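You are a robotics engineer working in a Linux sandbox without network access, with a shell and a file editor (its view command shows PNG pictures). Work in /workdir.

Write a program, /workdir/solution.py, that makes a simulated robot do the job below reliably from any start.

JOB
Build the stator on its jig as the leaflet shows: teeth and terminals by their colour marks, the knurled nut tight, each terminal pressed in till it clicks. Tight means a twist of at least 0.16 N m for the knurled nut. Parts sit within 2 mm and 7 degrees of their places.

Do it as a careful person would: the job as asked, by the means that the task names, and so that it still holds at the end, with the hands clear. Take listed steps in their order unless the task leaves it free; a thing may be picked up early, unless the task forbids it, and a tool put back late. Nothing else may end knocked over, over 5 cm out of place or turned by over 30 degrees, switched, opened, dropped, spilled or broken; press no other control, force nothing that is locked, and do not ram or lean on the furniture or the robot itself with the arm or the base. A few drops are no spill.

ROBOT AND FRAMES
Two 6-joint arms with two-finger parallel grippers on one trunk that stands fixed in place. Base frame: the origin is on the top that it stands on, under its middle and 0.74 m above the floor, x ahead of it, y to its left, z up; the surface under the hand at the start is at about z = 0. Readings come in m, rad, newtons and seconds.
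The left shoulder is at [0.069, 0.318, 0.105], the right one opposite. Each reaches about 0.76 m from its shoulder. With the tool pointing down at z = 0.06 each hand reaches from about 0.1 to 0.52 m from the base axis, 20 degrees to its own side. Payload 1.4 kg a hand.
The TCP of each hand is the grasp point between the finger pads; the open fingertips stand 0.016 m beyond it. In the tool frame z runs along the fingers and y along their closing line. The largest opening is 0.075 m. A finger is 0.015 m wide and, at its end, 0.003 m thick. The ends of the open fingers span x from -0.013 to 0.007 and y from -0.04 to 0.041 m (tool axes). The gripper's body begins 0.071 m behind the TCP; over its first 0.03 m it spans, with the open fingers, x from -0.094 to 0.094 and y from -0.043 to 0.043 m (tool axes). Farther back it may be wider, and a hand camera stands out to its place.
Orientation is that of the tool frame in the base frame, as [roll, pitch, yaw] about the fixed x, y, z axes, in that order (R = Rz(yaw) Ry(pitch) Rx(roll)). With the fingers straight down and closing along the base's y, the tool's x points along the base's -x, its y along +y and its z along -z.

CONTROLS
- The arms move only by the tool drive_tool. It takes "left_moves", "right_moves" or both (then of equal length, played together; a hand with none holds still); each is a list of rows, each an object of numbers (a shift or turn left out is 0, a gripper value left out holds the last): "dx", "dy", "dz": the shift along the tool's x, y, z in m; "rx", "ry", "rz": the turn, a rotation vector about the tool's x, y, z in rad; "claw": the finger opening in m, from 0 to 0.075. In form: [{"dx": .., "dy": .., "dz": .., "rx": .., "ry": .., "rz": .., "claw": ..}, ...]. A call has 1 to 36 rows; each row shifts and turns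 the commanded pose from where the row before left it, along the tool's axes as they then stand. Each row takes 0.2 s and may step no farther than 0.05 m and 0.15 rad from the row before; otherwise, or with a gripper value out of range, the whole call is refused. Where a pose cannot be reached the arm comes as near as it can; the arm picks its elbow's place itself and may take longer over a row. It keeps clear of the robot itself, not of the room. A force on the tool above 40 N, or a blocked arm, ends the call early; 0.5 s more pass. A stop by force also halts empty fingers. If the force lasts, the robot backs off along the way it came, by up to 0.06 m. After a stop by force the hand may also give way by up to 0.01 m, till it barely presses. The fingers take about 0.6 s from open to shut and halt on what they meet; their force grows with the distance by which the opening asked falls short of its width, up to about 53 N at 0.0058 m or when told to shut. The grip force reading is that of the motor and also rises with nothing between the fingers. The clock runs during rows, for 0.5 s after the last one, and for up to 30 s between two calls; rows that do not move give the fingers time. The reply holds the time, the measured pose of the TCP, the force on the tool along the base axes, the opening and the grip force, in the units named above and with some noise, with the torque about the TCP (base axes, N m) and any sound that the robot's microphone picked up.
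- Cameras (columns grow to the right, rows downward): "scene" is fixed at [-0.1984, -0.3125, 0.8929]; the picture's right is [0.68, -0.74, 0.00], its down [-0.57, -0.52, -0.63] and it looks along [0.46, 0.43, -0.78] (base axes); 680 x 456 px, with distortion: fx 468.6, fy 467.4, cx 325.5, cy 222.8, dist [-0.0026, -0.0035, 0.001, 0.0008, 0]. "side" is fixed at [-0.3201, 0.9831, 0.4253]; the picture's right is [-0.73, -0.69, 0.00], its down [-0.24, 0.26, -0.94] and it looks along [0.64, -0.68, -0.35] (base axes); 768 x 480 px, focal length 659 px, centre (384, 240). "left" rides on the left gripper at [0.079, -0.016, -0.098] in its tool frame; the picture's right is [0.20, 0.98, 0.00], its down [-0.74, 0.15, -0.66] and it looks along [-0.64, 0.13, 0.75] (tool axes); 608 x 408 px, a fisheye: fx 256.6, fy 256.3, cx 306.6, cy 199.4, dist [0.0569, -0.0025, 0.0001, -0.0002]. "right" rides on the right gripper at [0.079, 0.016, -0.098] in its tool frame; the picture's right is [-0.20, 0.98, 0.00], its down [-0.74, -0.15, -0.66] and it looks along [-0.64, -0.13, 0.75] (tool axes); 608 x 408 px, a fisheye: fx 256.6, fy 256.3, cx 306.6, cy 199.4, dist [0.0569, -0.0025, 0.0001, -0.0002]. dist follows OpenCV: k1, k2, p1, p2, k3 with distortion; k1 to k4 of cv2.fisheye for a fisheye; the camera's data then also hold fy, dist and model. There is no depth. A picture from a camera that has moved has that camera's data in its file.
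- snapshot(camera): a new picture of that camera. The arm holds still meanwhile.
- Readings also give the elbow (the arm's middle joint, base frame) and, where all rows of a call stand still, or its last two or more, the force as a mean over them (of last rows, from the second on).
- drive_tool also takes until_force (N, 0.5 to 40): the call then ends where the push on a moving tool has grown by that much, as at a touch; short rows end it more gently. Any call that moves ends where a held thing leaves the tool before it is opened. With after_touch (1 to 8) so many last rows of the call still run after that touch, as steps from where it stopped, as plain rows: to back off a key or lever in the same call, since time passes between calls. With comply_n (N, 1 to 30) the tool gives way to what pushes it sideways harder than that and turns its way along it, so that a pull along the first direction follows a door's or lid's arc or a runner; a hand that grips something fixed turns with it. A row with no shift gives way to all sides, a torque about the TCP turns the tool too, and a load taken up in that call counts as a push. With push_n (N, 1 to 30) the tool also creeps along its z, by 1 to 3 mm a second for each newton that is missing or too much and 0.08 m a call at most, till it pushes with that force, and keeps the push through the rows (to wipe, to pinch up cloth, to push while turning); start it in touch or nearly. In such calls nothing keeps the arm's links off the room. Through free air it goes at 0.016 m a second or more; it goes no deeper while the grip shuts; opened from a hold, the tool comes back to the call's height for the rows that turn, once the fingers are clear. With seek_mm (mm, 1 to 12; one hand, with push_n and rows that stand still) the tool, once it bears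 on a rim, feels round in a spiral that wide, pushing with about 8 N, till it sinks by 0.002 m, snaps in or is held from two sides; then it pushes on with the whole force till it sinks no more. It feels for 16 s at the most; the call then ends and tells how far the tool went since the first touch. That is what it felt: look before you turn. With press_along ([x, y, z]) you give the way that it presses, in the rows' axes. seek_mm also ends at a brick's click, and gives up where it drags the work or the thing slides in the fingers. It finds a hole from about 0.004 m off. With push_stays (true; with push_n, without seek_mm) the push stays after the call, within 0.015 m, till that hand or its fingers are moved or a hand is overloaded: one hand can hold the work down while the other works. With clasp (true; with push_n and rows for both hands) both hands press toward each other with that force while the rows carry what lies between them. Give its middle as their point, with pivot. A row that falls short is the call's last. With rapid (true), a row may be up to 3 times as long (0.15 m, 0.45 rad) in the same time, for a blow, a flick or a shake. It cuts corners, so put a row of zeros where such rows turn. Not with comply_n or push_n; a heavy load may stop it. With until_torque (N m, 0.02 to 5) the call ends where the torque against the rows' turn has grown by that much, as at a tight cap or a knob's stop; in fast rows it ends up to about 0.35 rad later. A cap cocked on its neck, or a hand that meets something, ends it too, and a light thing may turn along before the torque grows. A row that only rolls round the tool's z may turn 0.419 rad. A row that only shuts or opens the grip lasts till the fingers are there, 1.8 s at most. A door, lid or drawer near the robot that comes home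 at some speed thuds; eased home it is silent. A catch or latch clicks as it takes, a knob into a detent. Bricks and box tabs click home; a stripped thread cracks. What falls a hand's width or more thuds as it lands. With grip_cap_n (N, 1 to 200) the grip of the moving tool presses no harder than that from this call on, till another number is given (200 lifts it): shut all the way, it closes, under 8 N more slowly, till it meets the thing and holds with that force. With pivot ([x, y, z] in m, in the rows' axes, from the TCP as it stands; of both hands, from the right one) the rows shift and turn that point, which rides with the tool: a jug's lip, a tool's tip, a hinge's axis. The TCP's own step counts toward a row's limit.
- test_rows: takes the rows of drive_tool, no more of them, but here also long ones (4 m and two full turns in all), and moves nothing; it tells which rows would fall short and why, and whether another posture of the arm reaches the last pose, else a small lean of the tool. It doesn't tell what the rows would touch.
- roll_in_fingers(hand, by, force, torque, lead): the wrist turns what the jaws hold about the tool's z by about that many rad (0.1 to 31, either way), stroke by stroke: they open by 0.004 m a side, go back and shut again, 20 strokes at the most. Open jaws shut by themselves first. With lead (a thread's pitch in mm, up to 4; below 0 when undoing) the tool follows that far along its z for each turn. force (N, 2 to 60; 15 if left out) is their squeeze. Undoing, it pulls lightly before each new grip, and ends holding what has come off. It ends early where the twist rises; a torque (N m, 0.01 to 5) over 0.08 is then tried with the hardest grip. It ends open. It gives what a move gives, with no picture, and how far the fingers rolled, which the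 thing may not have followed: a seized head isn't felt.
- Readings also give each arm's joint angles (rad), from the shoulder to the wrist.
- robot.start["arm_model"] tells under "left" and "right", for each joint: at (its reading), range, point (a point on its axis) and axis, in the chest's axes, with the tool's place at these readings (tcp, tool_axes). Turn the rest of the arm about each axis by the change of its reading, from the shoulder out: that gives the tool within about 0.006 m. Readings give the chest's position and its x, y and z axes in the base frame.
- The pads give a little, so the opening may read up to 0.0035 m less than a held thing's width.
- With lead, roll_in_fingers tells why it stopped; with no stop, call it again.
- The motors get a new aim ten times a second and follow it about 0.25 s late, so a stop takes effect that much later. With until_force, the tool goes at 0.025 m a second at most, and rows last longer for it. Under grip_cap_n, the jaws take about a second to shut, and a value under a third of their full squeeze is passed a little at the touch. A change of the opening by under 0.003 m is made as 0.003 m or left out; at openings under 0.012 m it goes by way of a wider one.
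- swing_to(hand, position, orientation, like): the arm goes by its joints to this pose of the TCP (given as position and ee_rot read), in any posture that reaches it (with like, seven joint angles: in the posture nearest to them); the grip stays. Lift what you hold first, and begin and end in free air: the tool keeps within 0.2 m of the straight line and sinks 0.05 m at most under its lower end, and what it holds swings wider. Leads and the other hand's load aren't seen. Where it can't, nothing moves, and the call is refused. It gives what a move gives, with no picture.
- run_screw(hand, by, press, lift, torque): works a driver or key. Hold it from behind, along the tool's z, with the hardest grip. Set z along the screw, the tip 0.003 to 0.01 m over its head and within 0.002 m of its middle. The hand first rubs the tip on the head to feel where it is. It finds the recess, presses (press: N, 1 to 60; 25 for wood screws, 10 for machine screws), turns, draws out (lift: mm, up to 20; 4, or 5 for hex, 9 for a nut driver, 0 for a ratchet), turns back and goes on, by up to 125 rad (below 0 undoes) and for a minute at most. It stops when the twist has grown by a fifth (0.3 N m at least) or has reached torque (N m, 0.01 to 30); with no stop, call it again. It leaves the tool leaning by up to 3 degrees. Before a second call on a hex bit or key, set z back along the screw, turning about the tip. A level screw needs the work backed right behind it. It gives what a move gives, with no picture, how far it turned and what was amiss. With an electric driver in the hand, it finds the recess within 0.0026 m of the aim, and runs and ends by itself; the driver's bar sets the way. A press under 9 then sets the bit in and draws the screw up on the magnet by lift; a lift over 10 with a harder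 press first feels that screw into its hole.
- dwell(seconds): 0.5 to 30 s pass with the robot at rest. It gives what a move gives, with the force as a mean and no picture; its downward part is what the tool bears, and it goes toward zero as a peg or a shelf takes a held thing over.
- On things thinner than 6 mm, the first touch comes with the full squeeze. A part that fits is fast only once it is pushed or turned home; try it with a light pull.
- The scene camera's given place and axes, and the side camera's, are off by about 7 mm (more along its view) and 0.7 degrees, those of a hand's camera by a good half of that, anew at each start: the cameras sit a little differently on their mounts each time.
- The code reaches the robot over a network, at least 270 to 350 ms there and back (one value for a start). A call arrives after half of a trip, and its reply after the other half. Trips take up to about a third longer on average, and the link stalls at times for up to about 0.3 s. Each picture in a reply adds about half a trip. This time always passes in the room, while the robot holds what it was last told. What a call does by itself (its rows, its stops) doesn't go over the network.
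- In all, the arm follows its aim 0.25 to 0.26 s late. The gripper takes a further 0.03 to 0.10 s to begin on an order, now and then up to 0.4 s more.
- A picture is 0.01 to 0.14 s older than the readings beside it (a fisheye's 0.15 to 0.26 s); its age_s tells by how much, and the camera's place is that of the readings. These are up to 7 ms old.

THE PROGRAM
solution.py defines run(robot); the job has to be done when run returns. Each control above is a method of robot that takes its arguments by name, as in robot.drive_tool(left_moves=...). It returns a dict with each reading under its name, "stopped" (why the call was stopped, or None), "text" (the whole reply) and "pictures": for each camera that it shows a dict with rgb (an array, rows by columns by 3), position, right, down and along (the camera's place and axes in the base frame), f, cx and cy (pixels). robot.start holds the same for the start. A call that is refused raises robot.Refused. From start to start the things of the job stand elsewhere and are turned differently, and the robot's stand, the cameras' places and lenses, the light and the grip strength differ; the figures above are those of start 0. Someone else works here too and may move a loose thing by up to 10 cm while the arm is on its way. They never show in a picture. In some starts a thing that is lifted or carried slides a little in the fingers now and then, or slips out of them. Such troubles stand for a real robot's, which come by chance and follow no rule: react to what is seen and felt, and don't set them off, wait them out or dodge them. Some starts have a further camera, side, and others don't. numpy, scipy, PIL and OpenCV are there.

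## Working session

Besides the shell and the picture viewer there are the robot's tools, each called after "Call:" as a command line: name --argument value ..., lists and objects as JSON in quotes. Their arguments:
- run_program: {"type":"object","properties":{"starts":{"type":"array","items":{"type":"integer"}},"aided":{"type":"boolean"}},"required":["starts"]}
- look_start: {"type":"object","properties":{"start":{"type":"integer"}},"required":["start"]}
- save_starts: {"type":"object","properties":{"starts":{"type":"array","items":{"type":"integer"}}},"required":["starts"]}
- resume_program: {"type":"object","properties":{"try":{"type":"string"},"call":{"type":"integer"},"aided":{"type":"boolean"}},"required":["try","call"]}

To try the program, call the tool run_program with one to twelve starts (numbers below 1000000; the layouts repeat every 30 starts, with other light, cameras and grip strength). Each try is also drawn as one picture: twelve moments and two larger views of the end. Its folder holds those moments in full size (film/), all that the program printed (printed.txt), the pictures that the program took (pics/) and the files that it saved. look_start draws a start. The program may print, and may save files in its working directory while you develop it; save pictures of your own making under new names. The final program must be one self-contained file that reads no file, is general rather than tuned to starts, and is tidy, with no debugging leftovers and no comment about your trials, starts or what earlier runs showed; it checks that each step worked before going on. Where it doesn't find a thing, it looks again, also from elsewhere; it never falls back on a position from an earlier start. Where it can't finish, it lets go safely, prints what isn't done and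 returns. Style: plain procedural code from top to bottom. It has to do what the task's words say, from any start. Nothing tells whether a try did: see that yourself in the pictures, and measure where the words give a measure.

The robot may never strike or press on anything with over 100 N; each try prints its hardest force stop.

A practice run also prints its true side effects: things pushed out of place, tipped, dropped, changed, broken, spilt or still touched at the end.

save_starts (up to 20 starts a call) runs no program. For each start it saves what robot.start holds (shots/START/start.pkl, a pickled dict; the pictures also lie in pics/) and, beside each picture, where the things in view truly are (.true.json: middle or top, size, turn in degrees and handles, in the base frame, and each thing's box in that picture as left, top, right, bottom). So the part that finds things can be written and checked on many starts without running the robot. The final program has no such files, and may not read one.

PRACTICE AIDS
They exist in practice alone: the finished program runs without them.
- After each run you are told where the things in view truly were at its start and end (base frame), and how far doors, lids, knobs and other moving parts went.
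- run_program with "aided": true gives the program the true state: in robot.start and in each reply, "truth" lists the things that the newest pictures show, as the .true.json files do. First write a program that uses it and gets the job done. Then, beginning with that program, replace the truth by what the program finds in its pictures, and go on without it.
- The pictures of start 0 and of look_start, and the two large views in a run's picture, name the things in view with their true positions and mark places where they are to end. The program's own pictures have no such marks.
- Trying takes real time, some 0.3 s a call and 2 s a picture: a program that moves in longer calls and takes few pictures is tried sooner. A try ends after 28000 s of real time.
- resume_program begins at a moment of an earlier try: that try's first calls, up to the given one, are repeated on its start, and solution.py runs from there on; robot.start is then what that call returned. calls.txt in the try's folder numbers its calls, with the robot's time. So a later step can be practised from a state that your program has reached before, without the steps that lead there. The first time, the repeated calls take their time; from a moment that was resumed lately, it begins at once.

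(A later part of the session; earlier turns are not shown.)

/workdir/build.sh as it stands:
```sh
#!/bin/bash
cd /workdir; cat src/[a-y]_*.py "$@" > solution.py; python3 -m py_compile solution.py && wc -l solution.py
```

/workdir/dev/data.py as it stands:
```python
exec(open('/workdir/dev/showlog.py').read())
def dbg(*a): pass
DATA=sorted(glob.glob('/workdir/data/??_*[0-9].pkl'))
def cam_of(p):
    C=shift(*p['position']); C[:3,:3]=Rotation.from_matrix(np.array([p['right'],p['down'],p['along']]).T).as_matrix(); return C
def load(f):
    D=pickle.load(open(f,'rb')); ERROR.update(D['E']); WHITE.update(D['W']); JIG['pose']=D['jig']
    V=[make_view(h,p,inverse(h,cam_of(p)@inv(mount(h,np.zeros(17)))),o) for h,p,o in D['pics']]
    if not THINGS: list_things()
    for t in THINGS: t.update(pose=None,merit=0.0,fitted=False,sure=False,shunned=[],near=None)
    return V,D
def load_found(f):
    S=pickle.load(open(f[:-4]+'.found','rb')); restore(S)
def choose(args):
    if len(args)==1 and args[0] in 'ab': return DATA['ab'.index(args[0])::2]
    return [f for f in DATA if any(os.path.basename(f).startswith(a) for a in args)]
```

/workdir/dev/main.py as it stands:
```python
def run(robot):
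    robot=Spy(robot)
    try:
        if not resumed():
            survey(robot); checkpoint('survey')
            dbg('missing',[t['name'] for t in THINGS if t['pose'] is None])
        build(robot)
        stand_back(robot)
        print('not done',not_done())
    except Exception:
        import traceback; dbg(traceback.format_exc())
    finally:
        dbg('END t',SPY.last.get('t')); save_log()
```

```bash
cd /workdir; export OMP_NUM_THREADS=1 OPENBLAS_NUM_THREADS=1; (timeout 560 python3 t56.py a > /tmp/a.txt 2>&1 & timeout 560 python3 t56.py b > /tmp/b.txt 2>&1; wait); grep -hv nudges /tmp/a.txt /tmp/b.txt | sort | cut -c1-260
```

```text
00 10 l l l l14l l l l l l l l l S:l M:l B:l N:r39l B:l10l Y:l17l R:r7l
01 15 l l l r7l l l l r l l r2l <[0.111, 0.359] None n22 l [0.0, 85.0]>l S:l M:l B:l N:r39l B:l11(6.0)l Y:l15l R:r8l
02 14 l l l r r l r l r l r <[0.126, 0.267] 7.0 n73 l [33.0, -79.0]>l31l S:l M:l B:r N:r30l B:r Y:r17r R:r17r
03 21 l r l r59r l l r r l l l r_122r_114r S:l M:l B:r N:r B:r8r Y:r R:r6r
04 24 r r r r r r r r r r r r_139(4.4)r_141r S:l M:r B:r N:r B:r Y:r R:r8r
05 9 r r r r r r r r0r r r r r46r S:l M:r B:r N:r B:r17r Y:r15r R:r8r
06 40 r r r r r r r r_95r_87r r r r r_67r_58r S:l M:r B:r N:r B:r8r Y:r R:r8(5.7)l(4.4)
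07 12 r r r r48r r r r r r r r r_62r S:l M:r B:r N:r B:r Y:r17r R:r8r
08 20 l r r l l l l r_141r l r l r_45r S:l M:l B:r N:r B:[yellow terminal]r7<[0.144, -0.298] None n99 r [33.0, -79.0]>r6r Y:r8r R:r8r
09 11 l l l l l r l l l l l l S:l M:l B:l N:l B:l15l Y:r13l R:r17l
10 16 l l l l_73(4.6)l_58l l l l r20l l l l l2l S:l M:l B:l N:r30l B:r17l Y:r R:r8l
11 7 l r r r4r r r l r r r l r7l S:l M:l B:r N:r B:r Y:r6r R:r8r
12 30 l l l l115l l l l r2l l l l l_136l_141l S:l M:l B:l N:r30l B:l Y:r8l R:r2l
13 16 l r r l r l l l l r l l_67l_58l S:l M:r B:r N:r30l B:l11(5.1)l Y:r8r R:r
14 25 r r r l r l r l r r l33l r_95r_87r S:l M:l B:r N:r B:r Y:r8r R:r
15 23 r r r7r r_161(4.5)r_141r r r r r r r r r8r S:l M:r B:r N:r B:r Y:r R:r
16 11 l l r7l [blue tooth]l6<[0.141, 0.299] None n19 l [-0.0, -85.0]>l l l r l_58l l l l l S:l M:l B:l N:r39l B:l Y:l8l R:r
17 13 l r r l l r r l_141l r l r l3l S:l M:<[0.155, 0.32] 7.1 n65 l [33.0, 79.0]>l B:r N:r B:r9r Y:r R:r
18 8 l l l r7r l r l r0r l l l r31r S:l M:l B:l N:r30l B:r Y:l R:r6l
19 22 r r r r7r r r l7l r_102(4.5)r_88r r r r l_87l S:l M:r B:r N:r B:r Y:r9r R:r
20 23 l l l r_16r l l l l l l l l S:l M:l B:r N:r129l B:<[0.129, -0.322] None n70 r [33.0, -79.0]>r14l Y:l8l R:r
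21 9 l r r l r l l r l l r l3l S:l M:l B:r N:r B:r8r Y:r13r R:r
22 10 r r l r r r l r47r r r r r S:l M:r B:r N:r B:r16r Y:r7r R:r17r
23 6 r r r r31r r r r r2r r r r r_49r S:l M:r B:r N:r B:r8r Y:r8r R:r
24 5 r r r l8l r r r r r r r r S:l M:r B:r N:r B:r8r Y:r R:r8r
25 6 l l l l31l l l l l l l l l0l S:l M:l B:r N:l B:r8l Y:l R:l
26 38 l l r l27l l l r l_160(4.9)l_141l l l l l_84l_87l S:l M:l B:l N:l131l B:r7l Y:r8l R:r
27 7 l l l r8l l l l l l l l l7l S:l M:l B:r N:l B:r2l Y:l R:r8l
28 28 l l l l l l l l l l r r_160(4.5)r_141r S:l M:l B:l N:r30l B:l Y:r R:r8r
29 11 r r r r3r r r r l_141l r r r r31r S:l M:r B:r N:r B:r8r Y:r8r R:r
```

```bash
cd /workdir; ./build.sh dev/spy.py dev/main.py; cp -r src src_b042
```

```text
2331 solution.py
```

Call:
run_program --starts '[76,61,80,55,39,36]' --aided true

```text
start 76: the program ran to its end; ended at 2208 s after 1181 calls; force stops 0; side effects: none; picture: runs/042_start76/film.png
truly, at the start (base frame, m): red wound tooth middle [0.052, -0.071, 0.031], turned 100.0 degrees; red wound tooth middle [0.354, 0.347, 0.031], turned -176.0 degrees; yellow wound tooth middle [0.458, 0.25, 0.031], turned 162.0 degrees; yellow wound tooth middle [0.131, 0.517, 0.031], turned -94.0 degrees; blue wound tooth middle [0.125, 0.084, 0.031], turned 168.0 degrees; blue wound tooth middle [0.163, 0.243, 0.031], turned -9.0 degrees; red wound tooth middle [0.136, 0.303, 0.031], turned 164.0 degrees; red wound tooth middle [0.365, -0.138, 0.031], turned 120.0 degrees; yellow wound tooth middle [0.173, 0.406, 0.011], turned 134.0 degrees; yellow wound tooth middle [0.161, 0.194, 0.031], turned 30.0 degrees; blue wound tooth middle [0.431, 0.195, 0.031], turned -36.0 degrees; blue wound tooth middle [0.331, 0.122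, 0.031], turned 150.0 degrees; stator sleeve middle [0.413, 0.527, 0.015], turned 96.0 degrees; centring mandrel middle [0.421, 0.361, 0.041], turned -110.0 degrees; connection board middle [0.425, 0.055, 0.008], turned 11.0 degrees; knurled nut middle [0.499, -0.121, 0.01], turned 97.0 degrees
truly, at the end (base frame, m): red wound tooth middle [0.28, 0.265, 0.046], turned 105.0 degrees; red wound tooth middle [0.3, 0.185, 0.046], turned -75.0 degrees; yellow wound tooth middle [0.33, 0.215, 0.046], turned -16.0 degrees; yellow wound tooth middle [0.33, 0.235, 0.046], turned 15.0 degrees; blue wound tooth middle [0.261, 0.196, 0.046], turned -135.0 degrees; blue wound tooth middle [0.301, 0.265, 0.046], turned 75.0 degrees; red wound tooth middle [0.26, 0.254, 0.046], turned 135.0 degrees; red wound tooth middle [0.319, 0.196, 0.046], turned -45.0 degrees; yellow wound tooth middle [0.25, 0.236, 0.046], turned 165.0 degrees; yellow wound tooth middle [0.25, 0.214, 0.046], turned -165.0 degrees; blue wound tooth middle [0.279, 0.185, 0.046], turned -105.0 degrees; blue wound tooth middle [0.319, 0.254, 0.046], turned 44.0 degrees; stator sleeve middle [0.289, 0.226, 0.039], turned -91.0 degrees; centring mandrel middle [0.291, 0.225, 0.065], turned -106.0 degrees; connection board middle [0.291, 0.226, 0.084], turned -89.0 degrees; knurled nut middle [0.291, 0.225, 0.102], turned 180.0 degrees
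the red tooth lies otherwise than it seemed
the red tooth has slipped out of the fingers
the yellow tooth isn't where it was seen
the red tooth isn't where it was seen
the fingers missed the red tooth
the red tooth isn't where it was seen
the red tooth has slipped out of the fingers
the right hand doesn't get to its place
the right hand doesn't get to its place
the right hand doesn't get to its place
the right hand doesn't get to its place
the right hand doesn't get to its place
the right hand doesn't get to its place
the right hand doesn't get to its place
the right hand doesn't get to its place
the right hand doesn't get to its place
the right hand doesn't get to its place
the right hand doesn't get to its place
the right hand doesn't get to its place
the right hand doesn't get to its place
the right hand doesn't get to its place
the right hand doesn't get to its place
the right hand doesn't get to its place
the right hand doesn't get to its place
the right hand doesn't get to its place
the right hand doesn't get to its place
the right hand doesn't get to its place
the right hand doesn't get to its place
the right hand doesn't get to its place
the right hand doesn't get to its place
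the right hand doesn't get to its place
the right hand doesn't get to its place
the right hand doesn't get to its place
not done ['red terminal', 'setting the board true']

start 61: the program ran to its end; ended at 1740 s after 928 calls; force stops 0; side effects: none; picture: runs/042_start61/film.png
truly, at the start (base frame, m): red wound tooth middle [0.413, 0.262, 0.031], turned 82.0 degrees; red wound tooth middle [0.135, 0.413, 0.031], turned 116.0 degrees; yellow wound tooth middle [0.459, 0.338, 0.031], turned -25.0 degrees; yellow wound tooth middle [0.175, 0.578, 0.031], turned -106.0 degrees; blue wound tooth middle [0.129, -0.172, 0.031], turned -76.0 degrees; blue wound tooth middle [0.351, 0.374, 0.031], turned -19.0 degrees; red wound tooth middle [0.147, 0.478, 0.031], turned 162.0 degrees; red wound tooth middle [0.456, -0.051, 0.031], turned 137.0 degrees; yellow wound tooth middle [0.123, 0.104, 0.031], turned -110.0 degrees; yellow wound tooth middle [0.427, -0.122, 0.031], turned 24.0 degrees; blue wound tooth middle [0.127, 0.352, 0.031], turned -85.0 degrees; blue wound tooth middle [0.16, -0.04, 0.031], turned 176.0 degrees; stator sleeve middle [0.274, 0.64, 0.015], turned 90.0 degrees; centring mandrel middle [0.407, 0.506, 0.041], turned -21.0 degrees; connection board middle [0.433, 0.106, 0.008], turned 86.0 degrees; knurled nut middle [0.37, -0.137, 0.01], turned -148.0 degrees
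truly, at the end (base frame, m): red wound tooth middle [0.319, 0.196, 0.046], turned -45.0 degrees; red wound tooth middle [0.261, 0.254, 0.046], turned 135.0 degrees; yellow wound tooth middle [0.33, 0.214, 0.046], turned -15.0 degrees; yellow wound tooth middle [0.33, 0.235, 0.046], turned 14.0 degrees; blue wound tooth middle [0.301, 0.265, 0.046], turned 75.0 degrees; blue wound tooth middle [0.26, 0.196, 0.046], turned -135.0 degrees; red wound tooth middle [0.28, 0.265, 0.046], turned 106.0 degrees; red wound tooth middle [0.301, 0.185, 0.046], turned -75.0 degrees; yellow wound tooth middle [0.25, 0.214, 0.046], turned -165.0 degrees; yellow wound tooth middle [0.25, 0.235, 0.046], turned 165.0 degrees; blue wound tooth middle [0.319, 0.254, 0.046], turned 45.0 degrees; blue wound tooth middle [0.279, 0.185, 0.046], turned -105.0 degrees; stator sleeve middle [0.29, 0.224, 0.039], turned -90.0 degrees; centring mandrel middle [0.289, 0.226, 0.065], turned -21.0 degrees; connection board middle [0.29, 0.225, 0.084], turned -90.0 degrees; knurled nut middle [0.289, 0.226, 0.102], turned -133.0 degrees
the blue tooth has slipped out of the fingers
not done []

start 80: the program ran to its end; ended at 1824 s after 958 calls; force stops 0; side effects: none; picture: runs/042_start80/film.png
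truly, at the start (base frame, m): red wound tooth middle [0.377, -0.187, 0.01], turned -149.0 degrees; red wound tooth middle [0.447, 0.144, 0.031], turned -2.0 degrees; yellow wound tooth middle [0.074, 0.054, 0.031], turned -110.0 degrees; yellow wound tooth middle [0.128, 0.097, 0.031], turned -57.0 degrees; blue wound tooth middle [0.148, -0.002, 0.031], turned 56.0 degrees; blue wound tooth middle [0.454, 0.358, 0.031], turned 170.0 degrees; red wound tooth middle [0.365, 0.372, 0.031], turned 124.0 degrees; red wound tooth middle [0.402, -0.009, 0.031], turned -140.0 degrees; yellow wound tooth middle [0.129, 0.166, 0.031], turned 52.0 degrees; yellow wound tooth middle [0.466, 0.032, 0.031], turned 118.0 degrees; blue wound tooth middle [0.359, 0.289, 0.031], turned 155.0 degrees; blue wound tooth middle [0.183, 0.159, 0.031], turned -53.0 degrees; stator sleeve middle [0.308, 0.546, 0.015], turned 125.0 degrees; centring mandrel middle [0.432, 0.23, 0.041], turned 94.0 degrees; connection board middle [0.54, -0.169, 0.008], turned 24.0 degrees; knurled nut middle [0.446, -0.288, 0.01], turned 152.0 degrees
truly, at the end (base frame, m): red wound tooth middle [0.301, 0.085, 0.046], turned -76.0 degrees; red wound tooth middle [0.319, 0.096, 0.046], turned -46.0 degrees; yellow wound tooth middle [0.33, 0.136, 0.046], turned 15.0 degrees; yellow wound tooth middle [0.25, 0.114, 0.046], turned -165.0 degrees; blue wound tooth middle [0.319, 0.154, 0.046], turned 44.0 degrees; blue wound tooth middle [0.279, 0.085, 0.046], turned -105.0 degrees; red wound tooth middle [0.279, 0.165, 0.046], turned 105.0 degrees; red wound tooth middle [0.261, 0.154, 0.046], turned 135.0 degrees; yellow wound tooth middle [0.33, 0.114, 0.046], turned -16.0 degrees; yellow wound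 tooth middle [0.25, 0.136, 0.046], turned 165.0 degrees; blue wound tooth middle [0.301, 0.165, 0.046], turned 74.0 degrees; blue wound tooth middle [0.261, 0.096, 0.046], turned -135.0 degrees; stator sleeve middle [0.29, 0.125, 0.039], turned -89.0 degrees; centring mandrel middle [0.29, 0.125, 0.065], turned 81.0 degrees; connection board middle [0.29, 0.125, 0.084], turned -90.0 degrees; knurled nut middle [0.29, 0.125, 0.102], turned -16.0 degrees
the red tooth has slipped out of the fingers
the yellow tooth has slipped out of the fingers
not done []

start 55: the program ran to its end; ended at 1534 s after 816 calls; force stops 0; side effects: none; picture: runs/042_start55/film.png
truly, at the start (base frame, m): red wound tooth middle [0.055, -0.105, 0.031], turned -166.0 degrees; red wound tooth middle [0.374, 0.372, 0.031], turned 172.0 degrees; yellow wound tooth middle [0.139, 0.082, 0.031], turned 74.0 degrees; yellow wound tooth middle [0.05, 0.439, 0.031], turned -39.0 degrees; blue wound tooth middle [0.352, 0.096, 0.031], turned 150.0 degrees; blue wound tooth middle [0.423, 0.674, 0.031], turned -11.0 degrees; red wound tooth middle [0.442, 0.33, 0.031], turned 91.0 degrees; red wound tooth middle [0.454, 0.136, 0.031], turned 82.0 degrees; yellow wound tooth middle [0.461, 0.389, 0.031], turned 145.0 degrees; yellow wound tooth middle [0.135, -0.118, 0.031], turned 87.0 degrees; blue wound tooth middle [0.04, 0.493, 0.031], turned -119.0 degrees; blue wound tooth middle [0.156, 0.216, 0.031], turned -91.0 degrees; stator sleeve middle [0.357, 0.574, 0.015], turned 3.0 degrees; centring mandrel middle [0.439, 0.246, 0.041], turned -109.0 degrees; connection board middle [0.437, -0.165, 0.008], turned 93.0 degrees; knurled nut middle [0.297,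 -0.109, 0.01], turned -118.0 degrees
truly, at the end (base frame, m): red wound tooth middle [0.301, 0.185, 0.046], turned -75.0 degrees; red wound tooth middle [0.319, 0.195, 0.046], turned -45.0 degrees; yellow wound tooth middle [0.33, 0.235, 0.046], turned 15.0 degrees; yellow wound tooth middle [0.25, 0.236, 0.046], turned 165.0 degrees; blue wound tooth middle [0.261, 0.196, 0.046], turned -135.0 degrees; blue wound tooth middle [0.279, 0.185, 0.046], turned -105.0 degrees; red wound tooth middle [0.279, 0.264, 0.046], turned 105.0 degrees; red wound tooth middle [0.261, 0.254, 0.046], turned 136.0 degrees; yellow wound tooth middle [0.33, 0.214, 0.046], turned -15.0 degrees; yellow wound tooth middle [0.25, 0.215, 0.046], turned -165.0 degrees; blue wound tooth middle [0.301, 0.265, 0.046], turned 74.0 degrees; blue wound tooth middle [0.319, 0.254, 0.046], turned 44.0 degrees; stator sleeve middle [0.29, 0.225, 0.039], turned -91.0 degrees; centring mandrel middle [0.289, 0.225, 0.065], turned -72.0 degrees; connection board middle [0.29, 0.225, 0.084], turned -90.0 degrees; knurled nut middle [0.289, 0.225, 0.102], turned -127.0 degrees
the board isn't where it was seen
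not done []

start 39: the program ran to its end; ended at 1497 s after 800 calls; force stops 0; side effects: none; picture: runs/042_start39/film.png
truly, at the start (base frame, m): red wound tooth middle [0.021, 0.104, 0.031], turned -73.0 degrees; red wound tooth middle [0.354, 0.479, 0.031], turned 140.0 degrees; yellow wound tooth middle [0.388, 0.072, 0.031], turned 52.0 degrees; yellow wound tooth middle [0.158, 0.376, 0.031], turned 39.0 degrees; blue wound tooth middle [0.171, 0.12, 0.031], turned -97.0 degrees; blue wound tooth middle [0.434, 0.235, 0.031], turned 148.0 degrees; red wound tooth middle [0.125, 0.544, 0.031], turned 85.0 degrees; red wound tooth middle [0.118, 0.04, 0.031], turned -95.0 degrees; yellow wound tooth middle [0.288, 0.555, 0.031], turned 31.0 degrees; yellow wound tooth middle [0.291, -0.233, 0.031], turned 48.0 degrees; blue wound tooth middle [0.172, 0.572, 0.031], turned -162.0 degrees; blue wound tooth middle [0.125, 0.179, 0.031], turned -121.0 degrees; stator sleeve middle [0.361, 0.687, 0.015], turned -108.0 degrees; centring mandrel middle [0.437, 0.506, 0.041], turned -173.0 degrees; connection board middle [0.445, -0.122, 0.008], turned 172.0 degrees; knurled nut middle [0.343, -0.1, 0.01], turned -85.0 degrees
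truly, at the end (base frame, m): red wound tooth middle [0.3, 0.185, 0.046], turned -75.0 degrees; red wound tooth middle [0.261, 0.254, 0.046], turned 135.0 degrees; yellow wound tooth middle [0.33, 0.215, 0.046], turned -15.0 degrees; yellow wound tooth middle [0.25, 0.236, 0.046], turned 165.0 degrees; blue wound tooth middle [0.26, 0.196, 0.046], turned -135.0 degrees; blue wound tooth middle [0.319, 0.254, 0.046], turned 45.0 degrees; red wound tooth middle [0.319, 0.196, 0.046], turned -44.0 degrees; red wound tooth middle [0.28, 0.265, 0.046], turned 105.0 degrees; yellow wound tooth middle [0.329, 0.236, 0.046], turned 14.0 degrees; yellow wound tooth middle [0.25, 0.215, 0.046], turned -165.0 degrees; blue wound tooth middle [0.301, 0.265, 0.046], turned 74.0 degrees; blue wound tooth middle [0.279, 0.185, 0.046], turned -105.0 degrees; stator sleeve middle [0.29, 0.224, 0.039], turned 91.0 degrees; centring mandrel middle [0.29, 0.225, 0.065], turned -169.0 degrees; connection board middle [0.29, 0.225, 0.084], turned -90.0 degrees; knurled nut middle [0.29, 0.225, 0.102], turned 78.0 degrees
the blue terminal isn't where it was seen
not done []

start 36: the program ran to its end; ended at 2062 s after 1186 calls; force stops 0; side effects: none; picture: runs/042_start36/film.png
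truly, at the start (base frame, m): red wound tooth middle [0.047, -0.15, 0.031], turned -142.0 degrees; red wound tooth middle [0.078, -0.046, 0.031], turned -45.0 degrees; yellow wound tooth middle [0.283, -0.674, 0.031], turned -180.0 degrees; yellow wound tooth middle [0.071, 0.171, 0.031], turned -129.0 degrees; blue wound tooth middle [0.069, -0.506, 0.031], turned -17.0 degrees; blue wound tooth middle [0.189, 0.165, 0.031], turned -47.0 degrees; red wound tooth middle [0.407, -0.314, 0.031], turned -12.0 degrees; red wound tooth middle [0.4, -0.146, 0.031], turned -63.0 degrees; yellow wound tooth middle [0.13, -0.134, 0.011], turned 12.0 degrees; yellow wound tooth middle [0.138, -0.646, 0.031], turned 7.0 degrees; blue wound tooth middle [0.362, -0.201, 0.011], turned -16.0 degrees; blue wound tooth middle [0.084, -0.556, 0.031], turned -66.0 degrees; stator sleeve middle [0.342, 0.193, 0.015], turned -164.0 degrees; centring mandrel middle [0.332, -0.049, 0.041], turned -177.0 degrees; connection board middle [0.376, -0.4, 0.008], turned -78.0 degrees; knurled nut middle [0.322, -0.53, 0.01], turned -81.0 degrees
truly, at the end (base frame, m): red wound tooth middle [0.211, -0.196, 0.046], turned 134.0 degrees; red wound tooth middle [0.27, -0.254, 0.046], turned -45.0 degrees; yellow wound tooth middle [0.2, -0.236, 0.046], turned -165.0 degrees; yellow wound tooth middle [0.201, -0.214, 0.046], turned 165.0 degrees; blue wound tooth middle [0.269, -0.196, 0.046], turned 46.0 degrees; blue wound tooth middle [0.211, -0.254, 0.046], turned -135.0 degrees; red wound tooth middle [0.229, -0.186, 0.046], turned 105.0 degrees; red wound tooth middle [0.251, -0.265, 0.046], turned -75.0 degrees; yellow wound tooth middle [0.28, -0.236, 0.046], turned -14.0 degrees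; yellow wound tooth middle [0.28, -0.215, 0.046], turned 15.0 degrees; blue wound tooth middle [0.229, -0.265, 0.046], turned -105.0 degrees; blue wound tooth middle [0.251, -0.186, 0.046], turned 75.0 degrees; stator sleeve middle [0.24, -0.226, 0.039], turned 90.0 degrees; centring mandrel middle [0.24, -0.225, 0.065], turned -154.0 degrees; connection board middle [0.241, -0.226, 0.084], turned -92.0 degrees; knurled nut middle [0.24, -0.225, 0.102], turned -6.0 degrees
the yellow tooth has slipped out of the fingers
the left arm would meet the robot on its way to the yellow tooth
the nut doesn't sit in its place
the blue terminal isn't where it was seen
the red terminal doesn't go in
the left hand doesn't get to its place
the left hand doesn't get to its place
the left hand doesn't get to its place
the left hand doesn't get to its place
the left hand doesn't get to its place
the left hand doesn't get to its place
the left hand doesn't get to its place
the left hand doesn't get to its place
the left hand doesn't get to its place
the left hand doesn't get to its place
the left hand doesn't get to its place
the left hand doesn't get to its place
the left hand doesn't get to its place
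the left hand doesn't get to its place
the left hand doesn't get to its place
the left hand doesn't get to its place
the left hand doesn't get to its place
the left hand doesn't get to its place
the left hand doesn't get to its place
the left hand doesn't get to its place
the left hand doesn't get to its place
the left hand doesn't get to its place
the left hand doesn't get to its place
the left hand doesn't get to its place
the left hand doesn't get to its place
not done ['red terminal', 'setting the board true']
```

```bash
cd /workdir; for s in 76 36; do echo == $s; n=$(grep -n "== checkpoint fitted yellow terminal" runs/042_start$s/debug.txt | cut -d: -f1); tail -n +$n runs/042_start$s/debug.txt | cut -c1-260 | head -$([ $s = 76 ] && echo 50 || echo 110); done
```

```text
== 76
[979] == checkpoint fitted yellow terminal t 1960.7
[980]    travel left 2.0 (-3.6 5.1 2.3 | -0.4 0.2 -0.0) [ -1.   2.  11. -14.  -5. -16.]
[981]    travel right 1.0 (3.4 0.7 1.6 | 0.0 0.5 0.2) [ 3. -2.  5. -2. -1.  6.]
[982] rivals [0.67 0.62] [0.97 0.96]
[982] inspect red terminal 0.67 0.974 (-0.8 -4.0 2.2 | -0.6 0.0 0.0) 
[983]    travel right 0.0 (0.7 -0.6 -2.0 | 0.2 -0.0 -0.2) [ 1. -4.  1.  2. -2. -1.]
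[984] rivals [0.69 0.6 ] [0.97 0.96]
[984] inspect red terminal 0.688 0.974 (0.3 0.4 0.1 | 0.5 0.0 0.0) 
[984] PLAN right red terminal [ 0.358 -0.089  0.007] lying 2 1.5 FINAL
[985]   call test_rows right {} t None F None w None {'every row is in reach': ''}
[986]    travel right 1.0 (0.7 -0.3 -0.9 | 0.1 0.2 0.1) [-1. -5. -0.  7.  1. -2.]
[987] inspect red terminal 0.481 0.888 (-2.7 -0.9 1.8 | 0.2 0.0 -0.0) 
[988]    home [-0.2 -0.3 -1.2]
[989]    home [-1.   1.2 -0.6]
[990]    home [-0.2 -1.1 -0.5]
[991] down 0.0 [0.0002 0.0006 0.0004] [0.0, -0.7, 1.4]
[992] down 0.003 [ 0.0006  0.0002 -0.0004] [-0.9, -0.2, 4.3]
[994] inspect red terminal 0.326 0.565 (-0.8 -0.1 0.6 | 1.0 0.3 -0.0) 
[994] grip off (0.9 1.8 -0.5 | 0.5 -0.1 0.6)
[995] shut 0.01 0.012 56.6
[997] load 0 [0.18 0.22] [0.76 0.76] (0.3 -0.4 -0.5 | 0.0 -0.0 -0.0)
[998]   call drive_tool right {} t 2000.1 F [0.0, -4.5, -1.5] w 0.01 {'right hand out of reach, approached as far as the arm can': 'row 18 (row 18: the arm would meet the other arm; short by 0.006 m and 0.035 rad)'}
[998]    travel right 0.8 (24.6 13.5 -7.7 | 0.2 -3.0 5.9) [-2. -1.  2.  1. -0.  0.]
[999]   call drive_tool right {} t 2001.4 F [-0.5, 6.1, 1.2] w 0.01 {'right hand out of reach, approached as far as the arm can': 'row 1 (row 1: the arm would meet the other arm; short by 0.008 m and 0.017 rad)'}
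[999]    travel right 1.9 (20.1 11.4 -4.5 | -0.0 -2.7 4.8) [-2. -1.  2.  1. -0.  0.]
[1000]   call drive_tool right {} t 2002.7 F [-0.5, 0.0, 1.1] w 0.01 {'right hand out of reach, approached as far as the arm can': 'row 1 (row 1: the arm would meet the other arm; short by 0.013 m and 0.052 rad)'}
[1000]    travel right 1.9 (19.9 11.5 -4.1 | -0.1 -2.7 4.8) [-2. -1.  2.  1. -0.  0.]
[1000] MISHAP the right hand doesn't get to its place
[1001]    travel right 1.0 (-0.7 -2.2 -0.3 | -0.0 0.4 -0.7) [ 1.  2. -8.  6.  6. -9.]
[1002] load 0 [0.33 0.34] [0.6  0.56] (-0.4 0.0 0.4 | 0.0 0.0 0.0)
[1003]    home [-0.7  0.7  0.8]
[1004] down 0.0 [-0.0004  0.0005  0.0039] [-0.3, -0.7, 3.3]
[1009] inspect red terminal 0.566 0.87 (0.4 2.9 -0.8 | 1.5 -0.1 0.0) 
[1009] PLAN right red terminal [ 0.342 -0.171  0.01 ] lying 2 1.5 FINAL
[1010]   call test_rows right {} t None F None w None {'every row is in reach': ''}
[1012]    travel right 1.0 (0.9 2.9 0.8 | -0.2 -0.4 0.4) [-0.  1.  0.  1. -1. -1.]
[1013] inspect red terminal 0.557 0.869 (-0.4 -0.5 -0.3 | -0.4 -0.1 -0.0) 
[1014]    home [-0.6  0.9 -0.7]
[1015]    home [ 0.6 -0.1  0.6]
[1016] down 0.0 [-0.0002 -0.0005  0.0002] [0.1, 0.4, 0.5]
[1017] down 0.003 [-0.0001  0.0004 -0.0005] [1.0, -0.9, 3.6]
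[1018] down 0.006 [ 0.0001 -0.0004 -0.0008] [-0.7, -0.1, 3.5]
[1020] inspect red terminal 0.275 0.561 (-0.1 0.2 0.4 | 1.1 0.4 -0.0) 
[1020] grip off (0.1 0.5 0.1 | 0.4 -0.2 0.0)
[1021] shut 0.011 0.012 57.0
[1023] load 0 [0.25 0.24] [0.77 0.72] (0.2 -0.3 -0.2 | 0.0 0.0 -0.0)
[1024]   call drive_tool right {} t 2040.4 F [-0.1, 5.9, 1.8] w 0.011 {'right hand out of reach, approached as far as the arm can': 'row 19 (row 19: the arm would meet the other arm; short by 0.021 m and 0.07 rad)'}
[1024]    travel right 1.0 (22.8 14.0 -8.3 | -0.9 -2.3 2.4) [ 2.  2.  2. -4. -1.  1.]
[1026]   call drive_tool right {} t 2042.4 F [0.1, -0.3, -0.3] w 0.011 {'right hand out of reach, approached as far as the arm can': 'row 1 (row 1: the arm would meet the other arm; short by 0.016 m and 0.035 rad)'}
[1026]    travel right 1.6 (23.0 14.2 -8.5 | -0.9 -2.4 2.4) [ 2.  2.  2. -4. -1.  1.]
== 36
[873] == checkpoint fitted yellow terminal t 1713.2
[874]    travel right 1.0 (-5.5 -1.3 6.5 | 0.7 -0.3 -0.4) [  5.  -3.  16. -10.   1.   4.]
[875] rivals [0.73 0.64] [0.97 0.95]
[875] inspect red terminal 0.726 0.973 (1.9 0.7 1.2 | 1.6 0.1 0.0) 
[876]    travel right 0.1 (-0.6 0.3 -3.7 | -0.3 0.1 0.2) [ 4. -1. -2. 12. -0.  6.]
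[877] rivals [0.61 0.52] [0.92 0.94]
[877] inspect red terminal 0.613 0.924 (-3.3 1.1 -0.9 | 0.1 -0.2 0.1) 
[877] PLAN right red terminal [ 0.376 -0.528  0.007] lying 8 4.8 [0.166 0.07  0.006]
[878]   call test_rows right {} t None F None w None {'every row is in reach': ''}
[879]    travel right 0.7 (-0.1 -0.2 1.8 | -0.0 -0.1 -0.0) [ 4. -0.  4.  3.  1.  5.]
[880] inspect red terminal 0.684 0.945 (1.5 0.3 1.8 | 0.9 0.1 0.0) 
[881]    home [-0.2  1.1  1.8]
[882]    home [-0.3  0.7  0.4]
[883] down 0.0 [-0.0009  0.     -0.001 ] [0.0, 0.4, 1.3]
[884] down 0.003 [-0.001  -0.0001 -0.0013] [0.7, 0.3, 3.9]
[885] down 0.006 [-0.0005  0.0005 -0.0013] [0.6, -0.5, 4.6]
[887] inspect red terminal 0.456 0.958 (-0.5 -0.2 0.4 | -0.4 0.0 -0.0) 
[887] grip off (-0.6 0.6 -0.7 | -0.1 0.0 -0.4)
[888] shut 0.01 0.012 54.1
[890] load 0 [0.32 0.37] [0.96 0.95] (-0.4 -0.3 -0.1 | -0.0 -0.0 -0.0)
[891]    travel right 1.0 (-7.1 -0.6 -1.2 | 0.0 -0.7 0.2) [  4.   7. -18.   7.   4.   5.]
[892] load 0 [0.41 0.4 ] [0.94 0.94] (-0.2 -0.0 0.1 | -0.0 0.0 0.0)
[893]    home [-0.1  0.6  0.7]
[894] down 0.0 [-0.0003 -0.0011  0.0014] [-0.3, 0.6, 1.7]
[895] down 0.003 [-0.0005 -0.001   0.0011] [0.2, 1.3, 4.3]
[900] inspect red terminal 0.653 0.942 (-0.3 -2.5 -1.2 | -1.4 0.1 -0.0) 
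[900] PLAN left red terminal [0.175 0.081 0.007] lying 0 3.6 FINAL
[901]    travel right 0.4 (5.4 1.3 -2.4 | 0.5 -0.0 -0.2) [ 15. -10.  -5.  14.  10.  12.]
[902]   call test_rows left {} t None F None w None {'every row is in reach': ''}
[903]    travel left 0.3 (-0.2 -1.4 -0.4 | 0.3 0.1 -0.2) [-12.   6. -12.  14.  -3.  -8.]
[904] inspect red terminal 0.636 0.946 (0.7 -0.6 -0.1 | -0.3 -0.1 0.0) 
[905]    home [-2.1  0.5  0.1]
[906]    home [-0.5  0.2 -1.3]
[907]    home [-0.3  1.1 -0.1]
[908] down 0.0 [-0.001 -0.001  0.002] [0.5, 0.3, 1.4]
[909] down 0.003 [-0.0005  0.0004 -0.0009] [-0.2, -1.0, 0.9]
[910] down 0.006 [-0.0005 -0.0001 -0.0027] [0.1, 1.3, 2.7]
[912] inspect red terminal 0.38 0.671 (-0.1 0.3 -0.0 | 0.2 0.0 0.0) 
[912] grip off (-0.4 0.5 -0.9 | 0.2 0.1 -0.2)
[913] shut 0.01 0.012 53.9
[915] load 0 [0.48 0.48] [0.68 0.68] (-0.3 0.1 0.0 | 0.0 0.0 0.0)
[916]    travel left 0.0 (-0.0 0.3 -4.6 | -0.7 0.4 -0.7) [ -3. -16.  12.  -2.   1.  -1.]
[917] load 1 [0.32 0.61] [0.73 0.9 ] (-0.2 0.4 1.6 | -0.1 0.3 -0.0)
[917] locate 0.58 (-1.5 0.7 2.3 | 0.1 0.0 -0.0)
[917] board 0.612 (-0.7 0.3 0.8 | 0.0 0.0 -2.3) mandrel[0.24, -0.225, 0.065]-154/0 board[0.24, -0.225, 0.084]-92/0 nut[0.24, -0.225, 0.102]-5/0
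[918]   call drive_tool left {} t 1799.3 F [0.9, 3.4, 0.0] w 0.01 {'left hand out of reach, approached as far as the arm can': 'row 2 (row 2: the arm would meet the other arm; short by 0.003 m and 0.0 rad)'}
[919] locate 0.567 (1.0 1.3 1.9 | 0.1 -0.0 0.1)
[919] board 0.622 (-0.7 0.3 0.9 | 0.0 0.0 -2.2) mandrel[0.24, -0.225, 0.065]-154/0 board[0.24, -0.225, 0.084]-92/0 nut[0.24, -0.225, 0.102]-5/0
[919] over socket board[0.24, -0.225, 0.084]-92/0
[920]   call drive_tool left {} t 1801.2 F [-0.3, 3.3, 0.2] w 0.01 {'left hand out of reach, approached as far as the arm can': 'row 1 (row 1: the arm would meet the other arm; short by 0.008 m and 0.0 rad)'}
[920]    home [-27.9   6.3   3.2]
[921]   call drive_tool left {} t 1802.3 F [0.8, 2.9, -0.6] w 0.01 {'left hand out of reach, approached as far as the arm can': 'row 1 (row 1: the arm would meet the other arm; short by 0.008 m and 0.0 rad)'}
[921]    home [-27.9   6.3   3.2]
[922]   call drive_tool left {} t 1803.4 F [0.2, 1.4, -1.1] w 0.01 {'left hand out of reach, approached as far as the arm can': 'row 1 (row 1: the arm would meet the other arm; short by 0.008 m and 0.0 rad)'}
[922]    home [-27.9   6.2   3.2]
[923]   call drive_tool left {} t 1804.5 F [0.7, 3.1, -0.8] w 0.01 {'left hand out of reach, approached as far as the arm can': 'row 1 (row 1: the arm would meet the other arm; short by 0.009 m and 0.017 rad)'}
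[923]    at 0.011 (-28.3 -2.5 20.3 | -0.3 0.1 0.1) [0.7, 3.1, -0.8] 
[924]   call drive_tool left {} t 1805.5 F [-2.8, -7.3, 1.1] w 0.01 {'left hand out of reach, approached as far as the arm can': 'row 1 (row 1: the arm would meet the other arm; short by 0.004 m and 0.017 rad)'}
[924]    press 5 (-31.3 -1.7 2.0 | 1.8 2.2 -0.3) [-2.8, -7.3, 1.1] 
[925]   call drive_tool left {} t 1806.6 F [-2.8, -8.0, 1.1] w 0.01 {'left hand out of reach, approached as far as the arm can': 'row 1 (row 1: the arm would meet the other arm; short by 0.018 m and 0.052 rad)'}
[925]    press 10 (-33.1 -1.1 -5.8 | 2.5 3.4 -0.4) [-2.8, -8.0, 1.1] 
[926]   call drive_tool left {} t 1807.9 F [0.8, 1.3, 0.1] w 0.01 {'left hand out of reach, approached as far as the arm can': "row 2 (row 2: the arm would meet the robot's body; short by 0.023 m and 0.07 rad)"}
[926]    press 15 (-43.0 1.6 -33.9 | 5.2 7.4 -1.0) [0.8, 1.3, 0.1] 
[927]   call drive_tool left {} t 1809.0 F [0.6, 1.5, 0.3] w 0.01 {'left hand out of reach, approached as far as the arm can': "row 1 (row 1: the arm would meet the robot's body; short by 0.027 m and 0.07 rad)"}
[927]    press 20 (-42.8 1.6 -33.9 | 5.2 7.4 -1.0) [0.6, 1.5, 0.3] 
[928]   call drive_tool left {} t 1810.2 F [-0.7, 1.2, 1.1] w 0.01 {'left hand out of reach, approached as far as the arm can': "row 1 (row 1: the arm would meet the robot's body; short by 0.025 m and 0.07 rad)"}
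[928]    press 25 (-42.8 1.6 -33.9 | 5.2 7.4 -1.0) [-0.7, 1.2, 1.1] 
[929]   call drive_tool left {} t 1811.3 F [0.1, 1.6, 0.4] w 0.01 {'left hand out of reach, approached as far as the arm can': 'row 1 (row 1: the arm would meet the other arm; short by 0.005 m and 0.0 rad)'}
[930]   call drive_tool left {} t 1812.5 F [0.5, 0.8, -0.1] w 0.01 {'left hand out of reach, approached as far as the arm can': 'row 1 (row 1: the arm would meet the other arm; short by 0.003 m and 0.0 rad)'}
[931] load 0 [0.39 0.51] [0.84 0.88] (-0.0 -0.0 -0.0 | 0.0 0.0 -0.0)
[931] locate 0.629 (-0.3 0.9 1.7 | 0.1 0.0 -0.0)
[931] board 0.596 (-0.7 0.5 1.2 | -0.0 0.0 -2.1) mandrel[0.24, -0.225, 0.065]-154/0 board[0.24, -0.225, 0.084]-92/0 nut[0.24, -0.225, 0.102]-5/0
[932]   call drive_tool left {} t 1816.0 F [0.6, 8.3, -1.6] w 0.01 {'left hand out of reach, approached as far as the arm can': 'row 9 (row 9: the arm would meet the other arm; short by 0.009 m and 0.017 rad)'}
[933] locate 0.601 (1.3 2.0 1.7 | 0.1 -0.0 0.2)
[933] board 0.584 (-0.5 0.3 0.8 | 0.0 0.0 -2.2) mandrel[0.24, -0.225, 0.065]-154/0 board[0.24, -0.225, 0.084]-92/0 nut[0.24, -0.225, 0.102]-5/0
[933] over socket board[0.24, -0.225, 0.084]-92/0
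[934]   call drive_tool left {} t 1817.9 F [0.0, 2.3, -0.8] w 0.01 {'left hand out of reach, approached as far as the arm can': 'row 1 (row 1: the arm would meet the other arm; short by 0.007 m and 0.0 rad)'}
[934]    home [-31.3   5.5  -5.4]
[935]   call drive_tool left {} t 1819.0 F [0.4, 1.2, -0.7] w 0.01 {'left hand out of reach, approached as far as the arm can': 'row 1 (row 1: the arm would meet the other arm; short by 0.004 m and 0.0 rad)'}
[935]    home [-31.3   5.4  -5.4]
[936]   call drive_tool left {} t 1820.0 F [0.2, 1.4, -1.0] w 0.01 {'left hand out of reach, approached as far as the arm can': 'row 1 (row 1: the arm would meet the other arm; short by 0.005 m and 0.0 rad)'}
[936]    home [-31.2   5.4  -5.3]
[937]   call drive_tool left {} t 1821.2 F [0.6, 1.1, -0.6] w 0.01 {'left hand out of reach, approached as far as the arm can': 'row 1 (row 1: the arm would meet the other arm; short by 0.004 m and 0.0 rad)'}
[937]    at 0.011 (-31.3 -4.4 11.9 | 0.6 0.6 -0.4) [0.6, 1.1, -0.6] 
[938]   call drive_tool left {} t 1822.3 F [0.5, 1.3, -1.6] w 0.01 {'left hand out of reach, approached as far as the arm can': 'row 1 (row 1: the arm would meet the other arm; short by 0.005 m and 0.0 rad)'}
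[938]    at 0.008 (-31.3 -4.4 12.0 | 0.6 0.6 -0.3) [0.5, 1.3, -1.6] 
[939]   call drive_tool left {} t 1823.3 F [-0.1, 0.9, 0.0] w 0.01 {'left hand out of reach, approached as far as the arm can': 'row 1 (row 1: the arm would meet the other arm; short by 0.006 m and 0.0 rad)'}
[939]    at 0.005 (-31.3 -4.5 12.0 | 0.5 0.6 -0.3) [-0.1, 0.9, 0.0] 
[940]   call drive_tool left {} t 1825.6 F [-0.4, -0.1, 0.8] w 0.01 {'left hand out of reach, approached as far as the arm can': 'row 7 (row 7: the arm would meet the other arm; short by 0.003 m and 0.0 rad)'}
[940]    press 5 (-29.6 1.5 -22.6 | 3.9 5.5 -0.8) [-0.4, -0.1, 0.8] 
[941]   call drive_tool left {} t 1826.8 F [0.8, 6.9, -1.0] w 0.01 {'left hand out of reach, approached as far as the arm can': "row 1 (row 1: the arm would meet the robot's body; short by 0.012 m and 0.035 rad)"}
[941]    press 10 (-33.6 3.3 -33.9 | 4.3 7.2 -1.2) [0.8, 6.9, -1.0] 
[942]   call drive_tool left {} t 1827.9 F [0.1, 1.7, 0.8] w 0.01 {'left hand out of reach, approached as far as the arm can': "row 1 (row 1: the arm would meet the robot's body; short by 0.026 m and 0.07 rad)"}
[942]    press 15 (-33.7 3.3 -33.9 | 4.4 7.2 -1.3) [0.1, 1.7, 0.8] 
[943]   call drive_tool left {} t 1829.0 F [-1.1, 2.2, 0.3] w 0.01 {'left hand out of reach, approached as far as the arm can': "row 1 (row 1: the arm would meet the robot's body; short by 0.028 m and 0.087 rad)"}
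[943]    press 20 (-33.7 3.3 -33.9 | 4.4 7.2 -1.3) [-1.1, 2.2, 0.3] 
[944]   call drive_tool left {} t 1830.1 F [0.4, 2.2, -0.4] w 0.01 {'left hand out of reach, approached as far as the arm can': "row 1 (row 1: the arm would meet the robot's body; short by 0.026 m and 0.07 rad)"}
[944]    press 25 (-33.7 3.3 -33.9 | 4.4 7.2 -1.3) [0.4, 2.2, -0.4] 
[945]   call drive_tool left {} t 1831.2 F [-0.9, 2.1, -0.1] w 0.01 {'left hand out of reach, approached as far as the arm can': "row 1 (row 1: the arm would meet the robot's body; short by 0.005 m and 0.0 rad)"}
[946]   call drive_tool left {} t 1832.5 F [-0.5, 0.2, 1.0] w 0.01 {'left hand out of reach, approached as far as the arm can': 'row 2 (row 2: the arm would meet the other arm; short by 0.007 m and 0.017 rad)'}
[947] load 0 [0.44 0.54] [0.87 0.89] (-0.0 0.0 -0.0 | -0.0 -0.0 0.0)
[947] locate 0.568 (0.9 1.4 2.5 | 0.0 0.0 0.1)
[947] board 0.598 (-0.4 0.2 0.6 | -0.0 0.0 -2.4) mandrel[0.24, -0.225, 0.065]-154/0 board[0.24, -0.225, 0.084]-92/0 nut[0.24, -0.225, 0.102]-5/0
[948]   call drive_tool left {} t 1834.3 F [0.1, 1.4, 0.0] w 0.01 {'left hand out of reach, approached as far as the arm can': 'row 1 (row 1: the arm would meet the other arm; short by 0.003 m and 0.0 rad)'}
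[949] locate 0.556 (0.8 1.4 2.4 | 0.0 0.0 0.2)
[949] board 0.565 (-0.5 0.2 0.6 | -0.0 0.0 -2.4) mandrel[0.24, -0.225, 0.065]-154/0 board[0.24, -0.225, 0.084]-92/0 nut[0.24, -0.225, 0.102]-5/0
[949] over socket board[0.24, -0.225, 0.084]-92/0
[950]   call drive_tool left {} t 1836.2 F [-0.1, 1.8, -0.2] w 0.01 {'left hand out of reach, approached as far as the arm can': 'row 1 (row 1: the arm would meet the other arm; short by 0.004 m and 0.017 rad)'}
[950]    home [-27.3  10.9 -51.2]
[951]   call drive_tool left {} t 1837.3 F [-1.1, 1.5, 0.8] w 0.01 {'left hand out of reach, approached as far as the arm can': 'row 1 (row 1: the arm would meet the other arm; short by 0.004 m and 0.017 rad)'}
```

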